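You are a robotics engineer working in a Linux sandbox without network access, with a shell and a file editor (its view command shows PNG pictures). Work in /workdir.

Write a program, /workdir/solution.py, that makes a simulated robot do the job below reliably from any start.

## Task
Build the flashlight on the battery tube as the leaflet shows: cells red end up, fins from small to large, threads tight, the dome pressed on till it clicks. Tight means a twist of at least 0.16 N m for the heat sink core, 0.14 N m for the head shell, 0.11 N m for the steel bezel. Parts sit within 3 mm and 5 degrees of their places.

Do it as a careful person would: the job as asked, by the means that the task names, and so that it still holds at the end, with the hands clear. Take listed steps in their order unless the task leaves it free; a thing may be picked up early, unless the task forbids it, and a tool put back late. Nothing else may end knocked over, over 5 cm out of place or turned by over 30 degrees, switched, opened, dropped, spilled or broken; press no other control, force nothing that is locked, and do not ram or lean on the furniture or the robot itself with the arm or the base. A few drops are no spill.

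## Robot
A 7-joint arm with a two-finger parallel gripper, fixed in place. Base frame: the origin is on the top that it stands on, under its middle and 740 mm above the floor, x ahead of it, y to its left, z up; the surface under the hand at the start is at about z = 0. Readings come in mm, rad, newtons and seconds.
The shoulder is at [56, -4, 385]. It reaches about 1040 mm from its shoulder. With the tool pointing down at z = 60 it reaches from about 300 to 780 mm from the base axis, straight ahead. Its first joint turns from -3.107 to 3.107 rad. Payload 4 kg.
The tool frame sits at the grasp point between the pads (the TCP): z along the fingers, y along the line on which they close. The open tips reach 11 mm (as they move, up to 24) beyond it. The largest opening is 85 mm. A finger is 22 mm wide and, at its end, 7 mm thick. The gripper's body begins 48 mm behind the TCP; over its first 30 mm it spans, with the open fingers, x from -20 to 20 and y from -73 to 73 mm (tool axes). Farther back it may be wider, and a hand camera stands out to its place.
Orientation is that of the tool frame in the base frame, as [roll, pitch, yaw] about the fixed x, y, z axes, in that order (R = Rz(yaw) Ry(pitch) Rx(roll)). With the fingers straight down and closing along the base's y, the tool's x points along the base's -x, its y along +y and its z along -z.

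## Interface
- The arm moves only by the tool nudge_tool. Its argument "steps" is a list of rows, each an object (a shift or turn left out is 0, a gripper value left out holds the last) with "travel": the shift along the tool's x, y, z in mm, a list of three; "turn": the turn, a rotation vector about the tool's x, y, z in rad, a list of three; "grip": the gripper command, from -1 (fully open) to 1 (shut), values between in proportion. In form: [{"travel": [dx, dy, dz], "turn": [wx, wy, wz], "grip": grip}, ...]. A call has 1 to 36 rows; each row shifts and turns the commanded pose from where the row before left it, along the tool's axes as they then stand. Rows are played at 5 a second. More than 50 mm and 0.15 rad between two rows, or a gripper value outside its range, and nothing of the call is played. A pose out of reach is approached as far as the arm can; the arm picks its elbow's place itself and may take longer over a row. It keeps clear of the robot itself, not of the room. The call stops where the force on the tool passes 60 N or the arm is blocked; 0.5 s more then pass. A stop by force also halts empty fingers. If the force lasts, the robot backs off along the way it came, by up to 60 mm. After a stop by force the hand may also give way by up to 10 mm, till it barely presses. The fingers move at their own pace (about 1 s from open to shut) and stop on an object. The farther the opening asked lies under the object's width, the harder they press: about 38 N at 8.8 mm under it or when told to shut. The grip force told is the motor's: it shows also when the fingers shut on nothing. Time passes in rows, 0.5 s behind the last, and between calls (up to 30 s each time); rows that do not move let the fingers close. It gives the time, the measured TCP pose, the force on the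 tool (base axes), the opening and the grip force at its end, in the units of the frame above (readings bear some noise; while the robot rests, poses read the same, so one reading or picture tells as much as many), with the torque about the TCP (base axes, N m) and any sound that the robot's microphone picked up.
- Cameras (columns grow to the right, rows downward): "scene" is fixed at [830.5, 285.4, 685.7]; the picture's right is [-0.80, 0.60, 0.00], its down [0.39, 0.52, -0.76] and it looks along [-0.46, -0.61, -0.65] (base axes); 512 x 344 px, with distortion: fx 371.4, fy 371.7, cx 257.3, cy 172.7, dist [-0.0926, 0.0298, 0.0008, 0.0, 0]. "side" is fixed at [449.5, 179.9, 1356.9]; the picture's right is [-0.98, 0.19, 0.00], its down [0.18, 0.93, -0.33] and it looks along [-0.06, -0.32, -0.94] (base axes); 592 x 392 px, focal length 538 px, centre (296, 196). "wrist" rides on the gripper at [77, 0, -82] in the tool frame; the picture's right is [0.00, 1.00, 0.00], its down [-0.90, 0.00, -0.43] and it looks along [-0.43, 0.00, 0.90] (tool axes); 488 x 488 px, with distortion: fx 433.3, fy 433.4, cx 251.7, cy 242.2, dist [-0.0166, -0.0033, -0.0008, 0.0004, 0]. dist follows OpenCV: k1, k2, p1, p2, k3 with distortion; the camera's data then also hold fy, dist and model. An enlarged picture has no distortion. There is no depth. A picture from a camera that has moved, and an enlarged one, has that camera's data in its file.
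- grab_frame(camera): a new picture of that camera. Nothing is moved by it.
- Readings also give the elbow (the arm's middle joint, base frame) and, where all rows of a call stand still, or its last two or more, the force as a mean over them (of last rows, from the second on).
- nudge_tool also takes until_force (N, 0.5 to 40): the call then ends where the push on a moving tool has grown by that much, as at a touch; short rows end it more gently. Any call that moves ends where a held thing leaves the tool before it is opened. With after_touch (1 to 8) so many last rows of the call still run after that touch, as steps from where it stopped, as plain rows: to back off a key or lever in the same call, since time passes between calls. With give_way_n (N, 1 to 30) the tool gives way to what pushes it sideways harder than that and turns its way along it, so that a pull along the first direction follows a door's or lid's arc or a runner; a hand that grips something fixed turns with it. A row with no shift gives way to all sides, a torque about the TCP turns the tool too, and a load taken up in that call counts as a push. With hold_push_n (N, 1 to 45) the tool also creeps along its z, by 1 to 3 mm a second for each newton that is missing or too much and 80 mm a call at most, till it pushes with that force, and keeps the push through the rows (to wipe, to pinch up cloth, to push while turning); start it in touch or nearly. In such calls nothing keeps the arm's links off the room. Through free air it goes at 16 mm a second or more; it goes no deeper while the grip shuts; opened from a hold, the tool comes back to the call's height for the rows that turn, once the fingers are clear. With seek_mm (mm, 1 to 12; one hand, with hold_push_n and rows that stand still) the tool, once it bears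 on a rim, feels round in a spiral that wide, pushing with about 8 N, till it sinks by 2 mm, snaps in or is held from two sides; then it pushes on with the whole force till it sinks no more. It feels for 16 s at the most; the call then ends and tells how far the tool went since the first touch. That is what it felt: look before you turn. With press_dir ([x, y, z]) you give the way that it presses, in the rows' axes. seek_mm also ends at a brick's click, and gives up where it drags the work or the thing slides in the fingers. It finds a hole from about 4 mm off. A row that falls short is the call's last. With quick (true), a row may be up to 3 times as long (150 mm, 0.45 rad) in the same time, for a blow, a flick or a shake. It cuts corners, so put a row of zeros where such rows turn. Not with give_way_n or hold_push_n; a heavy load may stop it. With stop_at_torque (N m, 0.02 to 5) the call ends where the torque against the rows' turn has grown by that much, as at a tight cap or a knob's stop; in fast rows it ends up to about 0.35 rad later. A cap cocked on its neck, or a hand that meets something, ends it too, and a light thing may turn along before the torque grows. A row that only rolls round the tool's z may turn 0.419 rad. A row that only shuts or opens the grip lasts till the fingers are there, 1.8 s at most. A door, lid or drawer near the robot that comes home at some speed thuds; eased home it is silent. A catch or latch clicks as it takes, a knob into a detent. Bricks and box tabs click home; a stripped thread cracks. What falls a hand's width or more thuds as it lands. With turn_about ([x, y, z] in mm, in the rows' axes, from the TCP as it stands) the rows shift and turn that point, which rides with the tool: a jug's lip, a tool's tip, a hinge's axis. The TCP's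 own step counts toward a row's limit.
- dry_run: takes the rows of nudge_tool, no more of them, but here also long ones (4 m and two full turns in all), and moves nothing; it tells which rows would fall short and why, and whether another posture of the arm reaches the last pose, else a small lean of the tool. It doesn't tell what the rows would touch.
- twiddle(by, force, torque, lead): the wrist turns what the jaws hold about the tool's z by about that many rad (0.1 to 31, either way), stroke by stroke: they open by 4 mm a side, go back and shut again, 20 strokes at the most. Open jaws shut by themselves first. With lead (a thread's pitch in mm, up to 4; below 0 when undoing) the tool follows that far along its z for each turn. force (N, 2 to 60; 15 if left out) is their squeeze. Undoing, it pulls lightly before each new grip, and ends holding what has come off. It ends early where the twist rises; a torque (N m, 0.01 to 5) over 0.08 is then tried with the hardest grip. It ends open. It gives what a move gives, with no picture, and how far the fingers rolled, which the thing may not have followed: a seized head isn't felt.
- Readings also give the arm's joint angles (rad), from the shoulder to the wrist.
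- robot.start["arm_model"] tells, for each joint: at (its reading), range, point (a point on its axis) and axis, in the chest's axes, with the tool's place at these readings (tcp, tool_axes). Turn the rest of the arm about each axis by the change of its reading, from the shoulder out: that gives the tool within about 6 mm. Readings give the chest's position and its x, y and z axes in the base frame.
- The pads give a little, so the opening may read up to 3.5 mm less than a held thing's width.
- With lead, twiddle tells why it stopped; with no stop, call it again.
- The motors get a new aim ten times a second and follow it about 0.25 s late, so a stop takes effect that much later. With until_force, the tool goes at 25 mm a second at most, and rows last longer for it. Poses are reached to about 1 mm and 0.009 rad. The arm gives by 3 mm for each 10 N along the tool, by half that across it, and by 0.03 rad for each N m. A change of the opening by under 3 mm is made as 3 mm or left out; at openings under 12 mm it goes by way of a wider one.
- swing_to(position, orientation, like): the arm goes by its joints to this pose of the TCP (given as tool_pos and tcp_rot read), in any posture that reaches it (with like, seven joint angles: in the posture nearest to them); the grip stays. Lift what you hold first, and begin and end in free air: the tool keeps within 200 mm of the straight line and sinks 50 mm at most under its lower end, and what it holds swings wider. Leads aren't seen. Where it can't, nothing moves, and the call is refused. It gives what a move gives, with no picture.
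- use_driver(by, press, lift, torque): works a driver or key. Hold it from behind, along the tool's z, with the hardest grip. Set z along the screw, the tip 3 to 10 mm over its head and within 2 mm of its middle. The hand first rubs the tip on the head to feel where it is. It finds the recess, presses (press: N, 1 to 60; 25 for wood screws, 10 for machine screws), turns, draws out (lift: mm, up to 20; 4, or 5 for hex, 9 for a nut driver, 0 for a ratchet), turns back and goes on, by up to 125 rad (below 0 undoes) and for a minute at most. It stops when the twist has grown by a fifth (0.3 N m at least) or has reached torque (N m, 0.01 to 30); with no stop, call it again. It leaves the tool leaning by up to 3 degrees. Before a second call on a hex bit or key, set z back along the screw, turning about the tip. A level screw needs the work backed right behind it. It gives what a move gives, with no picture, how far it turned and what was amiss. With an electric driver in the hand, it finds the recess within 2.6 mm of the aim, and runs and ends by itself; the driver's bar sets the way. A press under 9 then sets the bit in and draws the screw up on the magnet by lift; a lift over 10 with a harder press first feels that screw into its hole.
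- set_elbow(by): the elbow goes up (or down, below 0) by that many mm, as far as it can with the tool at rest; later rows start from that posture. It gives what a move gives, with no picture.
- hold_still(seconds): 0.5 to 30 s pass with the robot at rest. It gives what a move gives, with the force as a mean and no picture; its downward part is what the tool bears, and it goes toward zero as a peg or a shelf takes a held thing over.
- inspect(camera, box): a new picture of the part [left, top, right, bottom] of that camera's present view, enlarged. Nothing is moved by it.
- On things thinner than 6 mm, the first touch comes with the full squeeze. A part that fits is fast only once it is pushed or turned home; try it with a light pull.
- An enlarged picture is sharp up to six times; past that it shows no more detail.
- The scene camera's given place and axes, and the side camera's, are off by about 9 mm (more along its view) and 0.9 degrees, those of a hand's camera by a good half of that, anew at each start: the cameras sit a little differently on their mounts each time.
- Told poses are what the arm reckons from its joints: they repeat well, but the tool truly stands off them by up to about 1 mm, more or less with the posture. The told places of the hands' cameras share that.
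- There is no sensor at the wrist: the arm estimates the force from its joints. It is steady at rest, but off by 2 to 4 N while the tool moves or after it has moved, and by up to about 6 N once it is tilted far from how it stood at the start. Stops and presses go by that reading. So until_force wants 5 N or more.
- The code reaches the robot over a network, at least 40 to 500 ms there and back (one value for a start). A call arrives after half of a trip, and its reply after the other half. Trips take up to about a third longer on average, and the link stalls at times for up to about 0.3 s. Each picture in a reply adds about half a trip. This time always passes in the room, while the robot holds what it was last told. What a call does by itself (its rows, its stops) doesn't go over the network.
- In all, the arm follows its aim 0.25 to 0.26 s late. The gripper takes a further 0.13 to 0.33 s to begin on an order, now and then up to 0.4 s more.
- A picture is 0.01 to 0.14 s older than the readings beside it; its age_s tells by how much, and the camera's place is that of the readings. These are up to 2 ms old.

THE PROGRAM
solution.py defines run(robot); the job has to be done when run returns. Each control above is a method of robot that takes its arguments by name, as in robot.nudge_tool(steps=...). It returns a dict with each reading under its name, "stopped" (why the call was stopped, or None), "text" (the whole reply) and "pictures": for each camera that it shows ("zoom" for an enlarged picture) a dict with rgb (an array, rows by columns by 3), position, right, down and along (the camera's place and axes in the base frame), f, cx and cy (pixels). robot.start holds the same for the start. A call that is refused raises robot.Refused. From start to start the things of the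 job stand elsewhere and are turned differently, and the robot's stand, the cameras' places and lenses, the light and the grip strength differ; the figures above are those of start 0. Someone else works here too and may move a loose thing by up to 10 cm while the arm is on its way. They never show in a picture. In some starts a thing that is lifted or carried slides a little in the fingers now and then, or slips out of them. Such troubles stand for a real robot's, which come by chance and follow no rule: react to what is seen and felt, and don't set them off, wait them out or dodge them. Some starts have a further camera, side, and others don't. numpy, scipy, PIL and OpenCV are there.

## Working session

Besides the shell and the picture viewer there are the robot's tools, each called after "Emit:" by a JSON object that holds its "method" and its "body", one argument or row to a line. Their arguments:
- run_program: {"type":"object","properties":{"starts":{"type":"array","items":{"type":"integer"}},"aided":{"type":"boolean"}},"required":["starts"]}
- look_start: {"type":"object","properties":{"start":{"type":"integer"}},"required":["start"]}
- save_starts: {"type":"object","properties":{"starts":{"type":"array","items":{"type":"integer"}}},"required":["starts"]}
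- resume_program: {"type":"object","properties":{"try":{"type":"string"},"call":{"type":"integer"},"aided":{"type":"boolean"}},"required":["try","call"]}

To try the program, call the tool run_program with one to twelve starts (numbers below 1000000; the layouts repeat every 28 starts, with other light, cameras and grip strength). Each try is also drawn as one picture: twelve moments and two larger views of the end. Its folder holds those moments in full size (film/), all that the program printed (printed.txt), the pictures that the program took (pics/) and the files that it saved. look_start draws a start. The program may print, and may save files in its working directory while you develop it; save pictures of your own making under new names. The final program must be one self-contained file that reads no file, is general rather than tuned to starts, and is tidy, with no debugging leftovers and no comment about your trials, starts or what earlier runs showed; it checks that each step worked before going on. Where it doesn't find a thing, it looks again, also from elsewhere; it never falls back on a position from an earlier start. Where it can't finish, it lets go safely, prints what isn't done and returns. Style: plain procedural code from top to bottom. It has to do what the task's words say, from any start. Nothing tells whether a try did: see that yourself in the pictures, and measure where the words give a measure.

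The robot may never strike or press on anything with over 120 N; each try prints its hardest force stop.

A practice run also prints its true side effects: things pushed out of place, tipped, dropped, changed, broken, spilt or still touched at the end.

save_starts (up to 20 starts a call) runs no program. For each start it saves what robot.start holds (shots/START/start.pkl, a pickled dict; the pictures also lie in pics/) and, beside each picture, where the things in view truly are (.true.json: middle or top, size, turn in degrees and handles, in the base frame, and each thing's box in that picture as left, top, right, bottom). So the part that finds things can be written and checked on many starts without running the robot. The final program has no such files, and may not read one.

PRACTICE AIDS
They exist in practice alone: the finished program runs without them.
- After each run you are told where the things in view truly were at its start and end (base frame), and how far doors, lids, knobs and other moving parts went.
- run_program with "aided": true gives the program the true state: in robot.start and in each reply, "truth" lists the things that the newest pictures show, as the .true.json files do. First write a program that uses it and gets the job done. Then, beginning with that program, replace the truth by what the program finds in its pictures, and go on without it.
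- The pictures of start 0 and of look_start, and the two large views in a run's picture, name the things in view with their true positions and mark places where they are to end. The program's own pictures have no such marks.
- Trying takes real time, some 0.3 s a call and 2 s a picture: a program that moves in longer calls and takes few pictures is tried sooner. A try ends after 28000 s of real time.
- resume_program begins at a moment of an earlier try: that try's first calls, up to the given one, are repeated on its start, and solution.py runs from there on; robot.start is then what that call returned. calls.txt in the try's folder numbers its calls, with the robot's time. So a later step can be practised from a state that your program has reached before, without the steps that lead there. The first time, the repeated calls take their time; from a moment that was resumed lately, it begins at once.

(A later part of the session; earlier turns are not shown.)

Emit:
{"method": "run_program", "body": {
  "starts": [30,31,33,34,63,37,38,39,68,45,76,72]
}}

```text
start 30: the program ran to its end; ended at 1345 s after 614 calls; force stops 0; side effects: none; picture: runs/053_start30/film.png
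truly, at the start (base frame, mm): yellow cell middle [458.0, -356.0, 33.0], turned -146.0 degrees; yellow cell middle [454.0, -445.0, 33.0], turned -61.0 degrees; yellow cell middle [323.0, -467.0, 33.0], turned 72.0 degrees; driver board middle [688.0, -71.0, 7.0], turned -179.0 degrees; dimmer ring middle [696.0, -523.0, 5.0], turned -129.0 degrees; spacer ring middle [699.0, -251.0, 17.0], turned -180.0 degrees; small copper fin middle [615.0, -333.0, 18.0], turned -180.0 degrees; spacer ring middle [699.0, -333.0, 17.0], turned -180.0 degrees; medium copper fin middle [615.0, -415.0, 18.0], turned -180.0 degrees; spacer ring middle [699.0, -415.0, 17.0], turned -180.0 degrees; large copper fin middle [615.0, -251.0, 18.0], turned -180.0 degrees; led pill middle [354.0, -168.0, 7.0], turned -54.0 degrees; reflector middle [166.0, -352.0, 22.0], turned -173.0 degrees; glow gasket middle [164.0, -278.0, 15.0], turned 167.0 degrees; domed lens middle [183.0, -199.0, 19.0], turned 167.0 degrees; heat sink core middle [524.0, -446.0, 25.0], turned 95.0 degrees
truly, at the end (base frame, mm): yellow cell middle [389.0, -273.0, 49.0], turned -135.0 degrees; yellow cell middle [406.0, -263.0, 49.0], turned -46.0 degrees; yellow cell middle [406.0, -282.0, 49.0], turned 80.0 degrees; driver board middle [400.0, -273.0, 88.0], turned 143.0 degrees; dimmer ring middle [401.0, -273.0, 95.0], turned -67.0 degrees; spacer ring middle [400.0, -273.0, 102.0], turned 152.0 degrees; small copper fin middle [400.0, -273.0, 109.0], turned 177.0 degrees; spacer ring middle [400.0, -273.0, 115.0], turned 173.0 degrees; medium copper fin middle [400.0, -273.0, 122.0], turned -177.0 degrees; spacer ring middle [400.0, -273.0, 128.0], turned 179.0 degrees; large copper fin middle [400.0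, -273.0, 135.0], turned 155.0 degrees; led pill middle [400.0, -273.0, 150.0], turned -76.0 degrees; reflector middle [400.0, -273.0, 170.0], turned -139.0 degrees; glow gasket middle [400.0, -273.0, 187.0], turned -90.0 degrees; domed lens middle [400.0, -273.0, 193.0], turned -176.0 degrees; heat sink core middle [400.0, -273.0, 112.0], turned 151.0 degrees
[614 1345s] DONE

start 31: the program ran to its end; ended at 1251 s after 588 calls; force stops 0; side effects: none; picture: runs/053_start31/film.png
truly, at the start (base frame, mm): yellow cell middle [460.0, -253.0, 38.0], turned -169.0 degrees; yellow cell middle [474.0, -358.0, 33.0], turned 145.0 degrees; yellow cell middle [-44.0, -275.0, 33.0], turned -176.0 degrees; driver board middle [533.0, -27.0, 11.0], turned 112.0 degrees; dimmer ring middle [550.0, -128.0, 11.0], turned -97.0 degrees; spacer ring middle [734.0, -52.0, 17.0], turned -172.0 degrees; small copper fin middle [662.0, -145.0, 18.0], turned -172.0 degrees; spacer ring middle [746.0, -133.0, 17.0], turned -172.0 degrees; medium copper fin middle [674.0, -226.0, 18.0], turned -172.0 degrees; spacer ring middle [757.0, -214.0, 17.0], turned -172.0 degrees; large copper fin middle [651.0, -64.0, 18.0], turned -172.0 degrees; led pill middle [451.0, -50.0, 7.0], turned 3.0 degrees; centring ring middle [269.0, -233.0, 17.0], turned -180.0 degrees; reflector middle [366.0, 1.0, 16.0], turned -42.0 degrees; glow gasket middle [185.0, -233.0, 15.0], turned -180.0 degrees; domed lens middle [185.0, -151.0, 19.0], turned -180.0 degrees
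truly, at the end (base frame, mm): yellow cell middle [406.0, -184.0, 49.0], turned -171.0 degrees; yellow cell middle [389.0, -173.0, 49.0], turned 153.0 degrees; yellow cell middle [407.0, -162.0, 49.0], turned -86.0 degrees; driver board middle [400.0, -173.0, 88.0], turned 6.0 degrees; dimmer ring middle [401.0, -173.0, 95.0], turned -115.0 degrees; spacer ring middle [400.0, -173.0, 115.0], turned 163.0 degrees; small copper fin middle [400.0, -173.0, 109.0], turned 176.0 degrees; spacer ring middle [400.0, -173.0, 128.0], turned 166.0 degrees; medium copper fin middle [400.0, -173.0, 122.0], turned 176.0 degrees; spacer ring middle [400.0, -173.0, 102.0], turned 170.0 degrees; large copper fin middle [400.0, -173.0, 135.0], turned 163.0 degrees; led pill middle [400.0, -173.0, 150.0], turned -21.0 degrees; centring ring middle [400.0, -173.0, 157.0], turned -139.0 degrees; reflector middle [400.0, -173.0, 170.0], turned -87.0 degrees; glow gasket middle [401.0, -173.0, 187.0], turned -70.0 degrees; domed lens middle [400.0, -173.0, 193.0], turned -153.0 degrees
[588 1251s] DONE

start 33: the program ran to its end; ended at 13 s after 14 calls; force stops 0; side effects: none; picture: runs/053_start33/film.png
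truly, at the start (base frame, mm): yellow cell middle [448.0, -314.0, 38.0], turned -169.0 degrees; yellow cell middle [411.0, -404.0, 33.0], turned -180.0 degrees; yellow cell middle [357.0, -410.0, 33.0], turned 61.0 degrees; driver board middle [514.0, -243.0, 11.0], turned -176.0 degrees; dimmer ring middle [582.0, -84.0, 5.0], turned -41.0 degrees; spacer ring middle [731.0, -202.0, 17.0], turned -177.0 degrees; small copper fin middle [651.0, -288.0, 18.0], turned -177.0 degrees; spacer ring middle [735.0, -284.0, 17.0], turned -177.0 degrees; medium copper fin middle [655.0, -370.0, 18.0], turned -177.0 degrees; spacer ring middle [739.0, -366.0, 17.0], turned -177.0 degrees; large copper fin middle [647.0, -206.0, 18.0], turned -177.0 degrees; led pill middle [413.0, -125.0, 7.0], turned -144.0 degrees; reflector middle [246.0, -364.0, 22.0], turned -62.0 degrees; glow gasket middle [185.0, -283.0, 15.0], turned -180.0 degrees; domed lens middle [185.0, -201.0, 19.0], turned -180.0 degrees; heat sink core middle [570.0, -332.0, 29.0], turned 171.0 degrees
truly, at the end (base frame, mm): yellow cell middle [448.0, -314.0, 38.0], turned -169.0 degrees; yellow cell middle [411.0, -404.0, 33.0], turned -180.0 degrees; yellow cell middle [357.0, -410.0, 33.0], turned 61.0 degrees; driver board middle [514.0, -243.0, 11.0], turned -176.0 degrees; dimmer ring middle [582.0, -84.0, 5.0], turned -41.0 degrees; spacer ring middle [731.0, -202.0, 17.0], turned -177.0 degrees; small copper fin middle [651.0, -288.0, 18.0], turned -177.0 degrees; spacer ring middle [735.0, -284.0, 17.0], turned -177.0 degrees; medium copper fin middle [655.0, -370.0, 18.0], turned -177.0 degrees; spacer ring middle [739.0, -366.0, 17.0], turned -177.0 degrees; large copper fin middle [647.0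, -206.0, 18.0], turned -177.0 degrees; led pill middle [413.0, -125.0, 7.0], turned -144.0 degrees; centring ring middle [269.0, -283.0, 17.0], turned -180.0 degrees; reflector middle [246.0, -364.0, 22.0], turned -62.0 degrees; glow gasket middle [185.0, -283.0, 15.0], turned -180.0 degrees; domed lens middle [185.0, -201.0, 19.0], turned -180.0 degrees
[14 13s] FAILED RuntimeError: the battery tube was not found

start 34: the program ran to its end; ended at 1181 s after 610 calls; force stops 1, the hardest at 60 N; side effects: none; picture: runs/053_start34/film.png
truly, at the start (base frame, mm): yellow cell middle [397.0, -436.0, 38.0], turned 171.0 degrees; yellow cell middle [350.0, -429.0, 38.0], turned -149.0 degrees; yellow cell middle [298.0, -369.0, 33.0], turned -111.0 degrees; driver board middle [373.0, -129.0, 7.0], turned 153.0 degrees; dimmer ring middle [474.0, -259.0, 11.0], turned -174.0 degrees; spacer ring middle [661.0, -248.0, 17.0], turned -179.0 degrees; small copper fin middle [578.0, -331.0, 18.0], turned -179.0 degrees; spacer ring middle [662.0, -330.0, 17.0], turned -179.0 degrees; medium copper fin middle [579.0, -413.0, 18.0], turned -179.0 degrees; spacer ring middle [663.0, -412.0, 17.0], turned -179.0 degrees; large copper fin middle [577.0, -249.0, 18.0], turned -179.0 degrees; led pill middle [152.0, -404.0, 13.0], turned -64.0 degrees; centring ring middle [219.0, -333.0, 17.0], turned -180.0 degrees; reflector middle [215.0, -134.0, 16.0], turned 145.0 degrees; glow gasket middle [135.0, -333.0, 15.0], turned -180.0 degrees; domed lens middle [135.0, -251.0, 19.0], turned -180.0 degrees
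truly, at the end (base frame, mm): yellow cell middle [356.0, -263.0, 49.0], turned 162.0 degrees; yellow cell middle [356.0, -283.0, 49.0], turned -132.0 degrees; yellow cell middle [339.0, -273.0, 49.0], turned -100.0 degrees; driver board middle [351.0, -273.0, 88.0], turned 120.0 degrees; dimmer ring middle [350.0, -273.0, 95.0], turned 169.0 degrees; spacer ring middle [350.0, -272.0, 128.0], turned 154.0 degrees; small copper fin middle [350.0, -273.0, 109.0], turned 164.0 degrees; spacer ring middle [350.0, -273.0, 102.0], turned 160.0 degrees; medium copper fin middle [350.0, -273.0, 122.0], turned -175.0 degrees; spacer ring middle [350.0, -273.0, 115.0], turned 167.0 degrees; large copper fin middle [351.0, -273.0, 135.0], turned 158.0 degrees; led pill middle [351.0, -273.0, 150.0], turned -41.0 degrees; centring ring middle [350.0, -273.0, 157.0], turned -154.0 degrees; reflector middle [350.0, -273.0, 170.0], turned 147.0 degrees; glow gasket middle [350.0, -273.0, 187.0], turned -138.0 degrees; domed lens middle [351.0, -273.0, 193.0], turned -148.0 degrees
[610 1181s] DONE

start 63: the program ran to its end; ended at 1394 s after 666 calls; force stops 0; side effects: none; picture: runs/053_start63/film.png
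truly, at the start (base frame, mm): yellow cell middle [396.0, -355.0, 38.0], turned -174.0 degrees; yellow cell middle [348.0, -360.0, 38.0], turned -134.0 degrees; yellow cell middle [301.0, -365.0, 38.0], turned -94.0 degrees; driver board middle [641.0, -95.0, 7.0], turned -83.0 degrees; dimmer ring middle [563.0, -111.0, 5.0], turned 47.0 degrees; spacer ring middle [649.0, -201.0, 17.0], turned -180.0 degrees; small copper fin middle [565.0, -283.0, 18.0], turned -180.0 degrees; spacer ring middle [649.0, -283.0, 17.0], turned -180.0 degrees; medium copper fin middle [565.0, -365.0, 18.0], turned -180.0 degrees; spacer ring middle [649.0, -365.0, 17.0], turned -180.0 degrees; large copper fin middle [565.0, -201.0, 18.0], turned -180.0 degrees; led pill middle [300.0, -120.0, 7.0], turned -163.0 degrees; reflector middle [241.0, -214.0, 22.0], turned 153.0 degrees; glow gasket middle [135.0, -283.0, 15.0], turned -180.0 degrees; domed lens middle [135.0, -201.0, 19.0], turned -180.0 degrees; heat sink core middle [434.0, -59.0, 23.0], turned 69.0 degrees
truly, at the end (base frame, mm): yellow cell middle [356.0, -212.0, 49.0], turned -168.0 degrees; yellow cell middle [338.0, -223.0, 49.0], turned -125.0 degrees; yellow cell middle [356.0, -233.0, 49.0], turned -73.0 degrees; driver board middle [350.0, -223.0, 88.0], turned -104.0 degrees; dimmer ring middle [350.0, -223.0, 95.0], turned 24.0 degrees; spacer ring middle [350.0, -223.0, 128.0], turned 149.0 degrees; small copper fin middle [351.0, -223.0, 109.0], turned 172.0 degrees; spacer ring middle [350.0, -223.0, 115.0], turned 172.0 degrees; medium copper fin middle [351.0, -223.0, 122.0], turned -178.0 degrees; spacer ring middle [350.0, -223.0, 102.0], turned 172.0 degrees; large copper fin middle [350.0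, -223.0, 135.0], turned 168.0 degrees; reflector middle [350.0, -223.0, 170.0], turned -138.0 degrees; glow gasket middle [350.0, -223.0, 187.0], turned -101.0 degrees; domed lens middle [350.0, -223.0, 193.0], turned -146.0 degrees; heat sink core middle [350.0, -223.0, 112.0], turned -151.0 degrees; head shell middle [350.0, -223.0, 159.0], turned -53.0 degrees
[666 1394s] DONE

start 37: the program ran to its end; ended at 1357 s after 698 calls; force stops 0; side effects: none; picture: runs/053_start37/film.png
truly, at the start (base frame, mm): yellow cell middle [450.0, -286.0, 38.0], turned -176.0 degrees; yellow cell middle [402.0, -290.0, 38.0], turned -136.0 degrees; yellow cell middle [354.0, -293.0, 38.0], turned -96.0 degrees; driver board middle [801.0, -231.0, 7.0], turned 65.0 degrees; dimmer ring middle [478.0, -211.0, 9.0], turned 37.0 degrees; spacer ring middle [703.0, -163.0, 17.0], turned -180.0 degrees; small copper fin middle [619.0, -245.0, 18.0], turned -180.0 degrees; spacer ring middle [703.0, -245.0, 17.0], turned -180.0 degrees; medium copper fin middle [619.0, -327.0, 18.0], turned -180.0 degrees; spacer ring middle [703.0, -327.0, 17.0], turned -180.0 degrees; large copper fin middle [619.0, -163.0, 18.0], turned -180.0 degrees; led pill middle [-19.0, -158.0, 7.0], turned 148.0 degrees; centring ring middle [269.0, -233.0, 17.0], turned -180.0 degrees; reflector middle [352.0, -363.0, 16.0], turned -1.0 degrees; glow gasket middle [185.0, -233.0, 15.0], turned -180.0 degrees; domed lens middle [185.0, -151.0, 19.0], turned -180.0 degrees
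truly, at the end (base frame, mm): yellow cell middle [406.0, -163.0, 49.0], turned -168.0 degrees; yellow cell middle [406.0, -183.0, 49.0], turned -145.0 degrees; yellow cell middle [388.0, -173.0, 49.0], turned -77.0 degrees; driver board middle [401.0, -173.0, 88.0], turned 53.0 degrees; dimmer ring middle [401.0, -173.0, 95.0], turned 43.0 degrees; spacer ring middle [400.0, -173.0, 115.0], turned 163.0 degrees; small copper fin middle [400.0, -172.0, 109.0], turned 170.0 degrees; spacer ring middle [400.0, -173.0, 102.0], turned 168.0 degrees; medium copper fin middle [400.0, -172.0, 122.0], turned 178.0 degrees; spacer ring middle [400.0, -172.0, 128.0], turned 174.0 degrees; large copper fin middle [400.0, -172.0, 135.0], turned 164.0 degrees; led pill middle [401.0, -173.0, 150.0], turned -144.0 degrees; centring ring middle [400.0, -173.0, 157.0], turned -172.0 degrees; reflector middle [400.0, -173.0, 170.0], turned -88.0 degrees; glow gasket middle [400.0, -173.0, 187.0], turned -166.0 degrees; domed lens middle [400.0, -172.0, 193.0], turned -153.0 degrees
[698 1357s] DONE

start 38: the program ran to its end; ended at 1550 s after 649 calls; force stops 0; side effects: none; picture: runs/053_start38/film.png
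truly, at the start (base frame, mm): yellow cell middle [549.0, 350.0, 38.0], turned -6.0 degrees; yellow cell middle [597.0, 345.0, 38.0], turned 34.0 degrees; yellow cell middle [645.0, 401.0, 33.0], turned -20.0 degrees; driver board middle [476.0, 276.0, 13.0], turned 71.0 degrees; dimmer ring middle [488.0, 91.0, 5.0], turned -80.0 degrees; spacer ring middle [297.0, 212.0, 17.0], turned 5.0 degrees; small copper fin middle [373.0, 301.0, 18.0], turned 5.0 degrees; spacer ring middle [289.0, 293.0, 17.0], turned 5.0 degrees; medium copper fin middle [365.0, 383.0, 18.0], turned 5.0 degrees; spacer ring middle [281.0, 375.0, 17.0], turned 5.0 degrees; large copper fin middle [380.0, 220.0, 18.0], turned 5.0 degrees; led pill middle [735.0, 67.0, 7.0], turned -142.0 degrees; centring ring middle [731.0, 283.0, 17.0], turned 0.0 degrees; reflector middle [841.0, 388.0, 22.0], turned 88.0 degrees; glow gasket middle [815.0, 283.0, 15.0], turned 0.0 degrees; domed lens middle [815.0, 201.0, 19.0], turned 0.0 degrees
truly, at the end (base frame, mm): yellow cell middle [594.0, 232.0, 49.0], turned -22.0 degrees; yellow cell middle [612.0, 224.0, 49.0], turned 59.0 degrees; yellow cell middle [594.0, 213.0, 49.0], turned -41.0 degrees; driver board middle [600.0, 223.0, 88.0], turned 56.0 degrees; dimmer ring middle [601.0, 223.0, 95.0], turned -77.0 degrees; spacer ring middle [600.0, 223.0, 128.0], turned -16.0 degrees; small copper fin middle [600.0, 222.0, 109.0], turned -19.0 degrees; spacer ring middle [601.0, 223.0, 115.0], turned -29.0 degrees; medium copper fin middle [600.0, 223.0, 122.0], turned -28.0 degrees; spacer ring middle [600.0, 223.0, 102.0], turned -33.0 degrees; large copper fin middle [601.0, 223.0, 135.0], turned -10.0 degrees; led pill middle [601.0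, 223.0, 150.0], turned -119.0 degrees; reflector middle [600.0, 223.0, 170.0], turned 48.0 degrees; glow gasket middle [601.0, 223.0, 187.0], turned 17.0 degrees; domed lens middle [601.0, 223.0, 193.0], turned 1.0 degrees; heat sink core middle [600.0, 223.0, 112.0], turned -116.0 degrees
[649 1550s] DONE

start 39: the program ran to its end; ended at 1251 s after 619 calls; force stops 0; side effects: none; picture: runs/053_start39/film.png
truly, at the start (base frame, mm): yellow cell middle [433.0, -234.0, 33.0], turned 70.0 degrees; yellow cell middle [397.0, -277.0, 33.0], turned -83.0 degrees; yellow cell middle [340.0, -259.0, 33.0], turned 166.0 degrees; driver board middle [782.0, -146.0, 7.0], turned -148.0 degrees; dimmer ring middle [531.0, -245.0, 11.0], turned 136.0 degrees; spacer ring middle [699.0, -151.0, 17.0], turned -180.0 degrees; small copper fin middle [615.0, -233.0, 18.0], turned -180.0 degrees; spacer ring middle [699.0, -233.0, 17.0], turned -180.0 degrees; medium copper fin middle [615.0, -315.0, 18.0], turned -180.0 degrees; spacer ring middle [699.0, -315.0, 17.0], turned -180.0 degrees; large copper fin middle [615.0, -151.0, 18.0], turned -180.0 degrees; led pill middle [-1.0, -308.0, 7.0], turned 40.0 degrees; centring ring middle [269.0, -233.0, 17.0], turned -180.0 degrees; reflector middle [64.0, -409.0, 16.0], turned -60.0 degrees; glow gasket middle [185.0, -233.0, 15.0], turned -180.0 degrees; domed lens middle [185.0, -151.0, 19.0], turned -180.0 degrees
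truly, at the end (base frame, mm): yellow cell middle [406.0, -183.0, 49.0], turned 73.0 degrees; yellow cell middle [388.0, -174.0, 49.0], turned -81.0 degrees; yellow cell middle [406.0, -163.0, 49.0], turned -171.0 degrees; driver board middle [400.0, -173.0, 88.0], turned -167.0 degrees; dimmer ring middle [400.0, -173.0, 95.0], turned 130.0 degrees; spacer ring middle [400.0, -172.0, 102.0], turned 163.0 degrees; small copper fin middle [401.0, -173.0, 109.0], turned 170.0 degrees; spacer ring middle [400.0, -172.0, 115.0], turned 166.0 degrees; medium copper fin middle [400.0, -173.0, 122.0], turned 176.0 degrees; spacer ring middle [400.0, -172.0, 128.0], turned 173.0 degrees; large copper fin middle [400.0, -173.0, 135.0], turned 164.0 degrees; led pill middle [400.0, -173.0, 150.0], turned 114.0 degrees; centring ring middle [400.0, -173.0, 157.0], turned -160.0 degrees; reflector middle [400.0, -173.0, 170.0], turned -4.0 degrees; glow gasket middle [400.0, -173.0, 187.0], turned 68.0 degrees; domed lens middle [400.0, -172.0, 193.0], turned -160.0 degrees
[619 1251s] DONE

start 68: the program ran to its end; ended at 1523 s after 663 calls; force stops 0; side effects: none; picture: runs/053_start68/film.png
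truly, at the start (base frame, mm): yellow cell middle [249.0, 489.0, 33.0], turned -29.0 degrees; yellow cell middle [526.0, 467.0, 33.0], turned -114.0 degrees; yellow cell middle [588.0, 348.0, 33.0], turned -5.0 degrees; driver board middle [155.0, 346.0, 7.0], turned -165.0 degrees; dimmer ring middle [137.0, 435.0, 5.0], turned -155.0 degrees; spacer ring middle [251.0, 251.0, 17.0], turned 0.0 degrees; small copper fin middle [335.0, 333.0, 18.0], turned 0.0 degrees; spacer ring middle [251.0, 333.0, 17.0], turned 0.0 degrees; medium copper fin middle [335.0, 415.0, 18.0], turned 0.0 degrees; spacer ring middle [251.0, 415.0, 17.0], turned 0.0 degrees; large copper fin middle [335.0, 251.0, 18.0], turned 0.0 degrees; led pill middle [421.0, 168.0, 7.0], turned -14.0 degrees; centring ring middle [681.0, 333.0, 17.0], turned 0.0 degrees; reflector middle [612.0, 67.0, 16.0], turned 179.0 degrees; glow gasket middle [765.0, 333.0, 15.0], turned 0.0 degrees; domed lens middle [765.0, 251.0, 19.0], turned 0.0 degrees
truly, at the end (base frame, mm): yellow cell middle [562.0, 274.0, 49.0], turned -62.0 degrees; yellow cell middle [544.0, 283.0, 49.0], turned -114.0 degrees; yellow cell middle [544.0, 263.0, 49.0], turned -1.0 degrees; driver board middle [550.0, 273.0, 88.0], turned 146.0 degrees; dimmer ring middle [551.0, 273.0, 95.0], turned 165.0 degrees; spacer ring middle [550.0, 273.0, 115.0], turned -30.0 degrees; small copper fin middle [550.0, 273.0, 109.0], turned -15.0 degrees; spacer ring middle [550.0, 273.0, 102.0], turned -22.0 degrees; medium copper fin middle [550.0, 273.0, 122.0], turned -21.0 degrees; spacer ring middle [550.0, 273.0, 128.0], turned -105.0 degrees; large copper fin middle [550.0, 273.0, 135.0], turned -7.0 degrees; led pill middle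 [550.0, 273.0, 150.0], turned -5.0 degrees; reflector middle [550.0, 273.0, 170.0], turned -97.0 degrees; glow gasket middle [550.0, 273.0, 187.0], turned -33.0 degrees; domed lens middle [550.0, 273.0, 193.0], turned 11.0 degrees; heat sink core middle [550.0, 273.0, 112.0], turned 178.0 degrees
[663 1523s] DONE

start 45: the program ran to its end; ended at 1109 s after 644 calls; force stops 0; side effects: none; picture: runs/053_start45/film.png
truly, at the start (base frame, mm): yellow cell middle [608.0, -99.0, 33.0], turned 164.0 degrees; yellow cell middle [725.0, -89.0, 33.0], turned -7.0 degrees; yellow cell middle [528.0, -290.0, 33.0], turned -72.0 degrees; driver board middle [325.0, 91.0, 7.0], turned -122.0 degrees; dimmer ring middle [494.0, -173.0, 9.0], turned 166.0 degrees; spacer ring middle [355.0, 0.0, 17.0], turned -45.0 degrees; small copper fin middle [472.0, -1.0, 18.0], turned -45.0 degrees; spacer ring middle [413.0, 58.0, 17.0], turned -45.0 degrees; medium copper fin middle [530.0, 57.0, 18.0], turned -45.0 degrees; spacer ring middle [471.0, 116.0, 17.0], turned -45.0 degrees; large copper fin middle [414.0, -59.0, 18.0], turned -45.0 degrees; led pill middle [868.0, -502.0, 7.0], turned -10.0 degrees; centring ring middle [740.0, -254.0, 17.0], turned -44.0 degrees; reflector middle [442.0, -302.0, 16.0], turned -76.0 degrees; glow gasket middle [800.0, -313.0, 15.0], turned -44.0 degrees; domed lens middle [742.0, -372.0, 19.0], turned -44.0 degrees
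truly, at the end (base frame, mm): yellow cell middle [571.0, -199.0, 49.0], turned 153.0 degrees; yellow cell middle [586.0, -184.0, 49.0], turned -13.0 degrees; yellow cell middle [590.0, -204.0, 49.0], turned -57.0 degrees; driver board middle [582.0, -196.0, 88.0], turned -167.0 degrees; dimmer ring middle [582.0, -196.0, 95.0], turned 179.0 degrees; spacer ring middle [582.0, -196.0, 115.0], turned -60.0 degrees; small copper fin middle [582.0, -196.0, 109.0], turned -60.0 degrees; spacer ring middle [582.0, -196.0, 128.0], turned -67.0 degrees; medium copper fin middle [582.0, -197.0, 122.0], turned -66.0 degrees; spacer ring middle [583.0, -196.0, 103.0], turned -74.0 degrees; large copper fin middle [582.0, -197.0, 135.0], turned -52.0 degrees; led pill middle [868.0, -502.0, 7.0], turned -10.0 degrees; centring ring middle [740.0, -254.0, 17.0], turned -44.0 degrees; reflector middle [442.0, -302.0, 16.0], turned -76.0 degrees; glow gasket middle [800.0, -313.0, 15.0], turned -44.0 degrees; domed lens middle [742.0, -372.0, 19.0], turned -44.0 degrees
[644 1109s] FAILED RuntimeError: the pill was not found

start 76: the program ran to its end; ended at 1460 s after 760 calls; force stops 0; side effects: none; picture: runs/053_start76/film.png
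truly, at the start (base frame, mm): yellow cell middle [357.0, -362.0, 33.0], turned 98.0 degrees; yellow cell middle [281.0, -346.0, 33.0], turned 8.0 degrees; yellow cell middle [231.0, -331.0, 9.0], turned 8.0 degrees; driver board middle [357.0, -63.0, 7.0], turned 28.0 degrees; dimmer ring middle [290.0, -166.0, 5.0], turned 14.0 degrees; spacer ring middle [599.0, -251.0, 17.0], turned -180.0 degrees; small copper fin middle [515.0, -333.0, 18.0], turned -180.0 degrees; spacer ring middle [599.0, -333.0, 17.0], turned -180.0 degrees; medium copper fin middle [515.0, -415.0, 18.0], turned -180.0 degrees; spacer ring middle [599.0, -415.0, 17.0], turned -180.0 degrees; large copper fin middle [515.0, -251.0, 18.0], turned -180.0 degrees; led pill middle [0.0, -452.0, 13.0], turned -151.0 degrees; reflector middle [77.0, -156.0, 16.0], turned 23.0 degrees; glow gasket middle [85.0, -333.0, 15.0], turned -180.0 degrees; domed lens middle [85.0, -251.0, 19.0], turned -180.0 degrees; heat sink core middle [562.0, -58.0, 23.0], turned -63.0 degrees
truly, at the end (base frame, mm): yellow cell middle [305.0, -263.0, 49.0], turned 104.0 degrees; yellow cell middle [306.0, -283.0, 49.0], turned 1.0 degrees; yellow cell middle [289.0, -273.0, 49.0], turned -97.0 degrees; driver board middle [300.0, -273.0, 88.0], turned -6.0 degrees; dimmer ring middle [301.0, -273.0, 95.0], turned -2.0 degrees; spacer ring middle [300.0, -272.0, 128.0], turned 155.0 degrees; small copper fin middle [300.0, -273.0, 109.0], turned 167.0 degrees; medium copper fin middle [300.0, -273.0, 122.0], turned 173.0 degrees; spacer ring middle [300.0, -273.0, 115.0], turned 169.0 degrees; large copper fin middle [300.0, -273.0, 135.0], turned 142.0 degrees; led pill middle [301.0, -273.0, 150.0], turned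 -92.0 degrees; reflector middle [300.0, -273.0, 170.0], turned -18.0 degrees; glow gasket middle [300.0, -273.0, 187.0], turned -166.0 degrees; domed lens middle [299.0, -273.0, 193.0], turned 174.0 degrees; heat sink core middle [300.0, -273.0, 112.0], turned -45.0 degrees; head shell middle [300.0, -273.0, 159.0], turned 62.0 degrees
[760 1460s] DONE

start 72: the program ran to its end; ended at 1289 s after 656 calls; force stops 0; side effects: none; picture: runs/053_start72/film.png
truly, at the start (base frame, mm): yellow cell middle [436.0, -173.0, 33.0], turned -8.0 degrees; yellow cell middle [426.0, -360.0, 33.0], turned 101.0 degrees; yellow cell middle [344.0, -430.0, 38.0], turned -103.0 degrees; driver board middle [808.0, -156.0, 7.0], turned -119.0 degrees; dimmer ring middle [505.0, -227.0, 11.0], turned -102.0 degrees; spacer ring middle [699.0, -251.0, 17.0], turned -180.0 degrees; small copper fin middle [615.0, -333.0, 18.0], turned -180.0 degrees; spacer ring middle [699.0, -333.0, 17.0], turned -180.0 degrees; medium copper fin middle [615.0, -415.0, 18.0], turned -180.0 degrees; spacer ring middle [699.0, -415.0, 17.0], turned -180.0 degrees; large copper fin middle [615.0, -251.0, 18.0], turned -180.0 degrees; led pill middle [-33.0, -341.0, 11.0], turned -149.0 degrees; centring ring middle [209.0, -302.0, 17.0], turned 163.0 degrees; reflector middle [225.0, -216.0, 22.0], turned -161.0 degrees; glow gasket middle [129.0, -277.0, 15.0], turned 163.0 degrees; domed lens middle [153.0, -199.0, 19.0], turned 163.0 degrees
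truly, at the end (base frame, mm): yellow cell middle [406.0, -263.0, 49.0], turned -35.0 degrees; yellow cell middle [389.0, -273.0, 49.0], turned 104.0 degrees; yellow cell middle [406.0, -282.0, 49.0], turned -81.0 degrees; driver board middle [400.0, -274.0, 88.0], turned -152.0 degrees; dimmer ring middle [401.0, -273.0, 95.0], turned -110.0 degrees; spacer ring middle [401.0, -273.0, 115.0], turned 152.0 degrees; small copper fin middle [400.0, -273.0, 109.0], turned 176.0 degrees; spacer ring middle [401.0, -273.0, 102.0], turned 173.0 degrees; medium copper fin middle [400.0, -273.0, 122.0], turned -178.0 degrees; spacer ring middle [401.0, -273.0, 128.0], turned 164.0 degrees; large copper fin middle [400.0, -273.0, 135.0], turned 155.0 degrees; led pill middle [400.0, -273.0, 150.0], turned -23.0 degrees; centring ring middle [400.0, -273.0, 157.0], turned -158.0 degrees; reflector middle [400.0, -273.0, 170.0], turned -135.0 degrees; glow gasket middle [400.0, -273.0, 187.0], turned 177.0 degrees; domed lens middle [401.0, -273.0, 193.0], turned 177.0 degrees
[656 1288s] DONE
```

```bash
cd /workdir; ls runs | tail -30; wc -l src/*; cat dev/sum.sh dev/tr.sh dev/tq.sh
```

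```text
044_start50
044_start52
044_start53
044_start54
044_start55
045_start52
046_start52
047_start52
048_start52
049_start52
050_start52
051_start52
052_start35
052_start40
052_start44
052_start48
052_start56
052_start70
053_start30
053_start31
053_start33
053_start34
053_start37
053_start38
053_start39
053_start45
053_start63
053_start68
053_start72
053_start76
    36 src/10_head.py
    84 src/12_parts.py
   222 src/20_arm.py
   109 src/30_camera.py
   220 src/40_fit.py
   115 src/45_room.py
   158 src/50_bench.py
   289 src/52_find.py
   418 src/60_grasp.py
   126 src/70_build.py
    59 src/80_run.py
   105 src/90_dev.py
  1941 total
#!/bin/bash
# sum.sh RUNPREFIX: the unusual lines of each trace
for d in /workdir/runs/$1_start*; do echo "== $(basename $d)"; grep -v "checkpoint\|\] measure .* 0\.[6-9][0-9]* [01]\.[0-9]* [0-4]\.[0-9]$\|\] grasp\|\] closed\|\] in hand.* 0\.[6-9][0-9]* [01]\.[0-9]*$\|\] lined up\|\] lowered\|\] seat.* 0\.[6-9][0-9]* [01]\.[0-9]*$\|twiddle\|\] pockets\|\] calibrate\|\] posture\|\] press\|! nudge_tool None \[\]\|heard: snap" $d/trace.txt | cut -c1-${2:-190}; done
#!/bin/bash
# tr.sh RUN FROM TO [width]: trace lines between call numbers
awk -v a=$2 -v b=$3 '{n=substr($1,2)+0} n>=a && n<=b' /workdir/runs/$1/trace.txt | sed 's/stopped in row \([0-9]*\): the force on the tool changed.*got/TOUCH \1/; s/; the commanded pose is now the measured one//; s/ (the readings are from after the stop)//; s/(\[/[/g; s/\])/]/g' | grep -v "nudge_tool None \[\]" | cut -c1-${4:-150}
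#!/bin/bash
# tq.sh RUN FROM TO [width]: only the unusual trace lines
dev/tr.sh $1 $2 $3 400 | grep -v "lined up\|\] posture\|in hand.* 0\.[6-9][0-9]* [01]\.[0-9]*$\|\] closed\|measure .* 0\.[6-9][0-9]* [01]\.[0-9]* [0-4]\.[0-9]$\|calibrate\|pockets\|heard: thud\|\] search\|\] toss\|DEV: the held\|\] fell short\|twiddle\|\] lowered\|\] press\|heard: snap" | sed 's/^\[\([0-9]*\) [0-9]*s\]/\1/; s/\[ /[/g; s/\. / /g; s/\.\]/]/g; s/ ,/,/g' | cut -c1-${4:-130}
```

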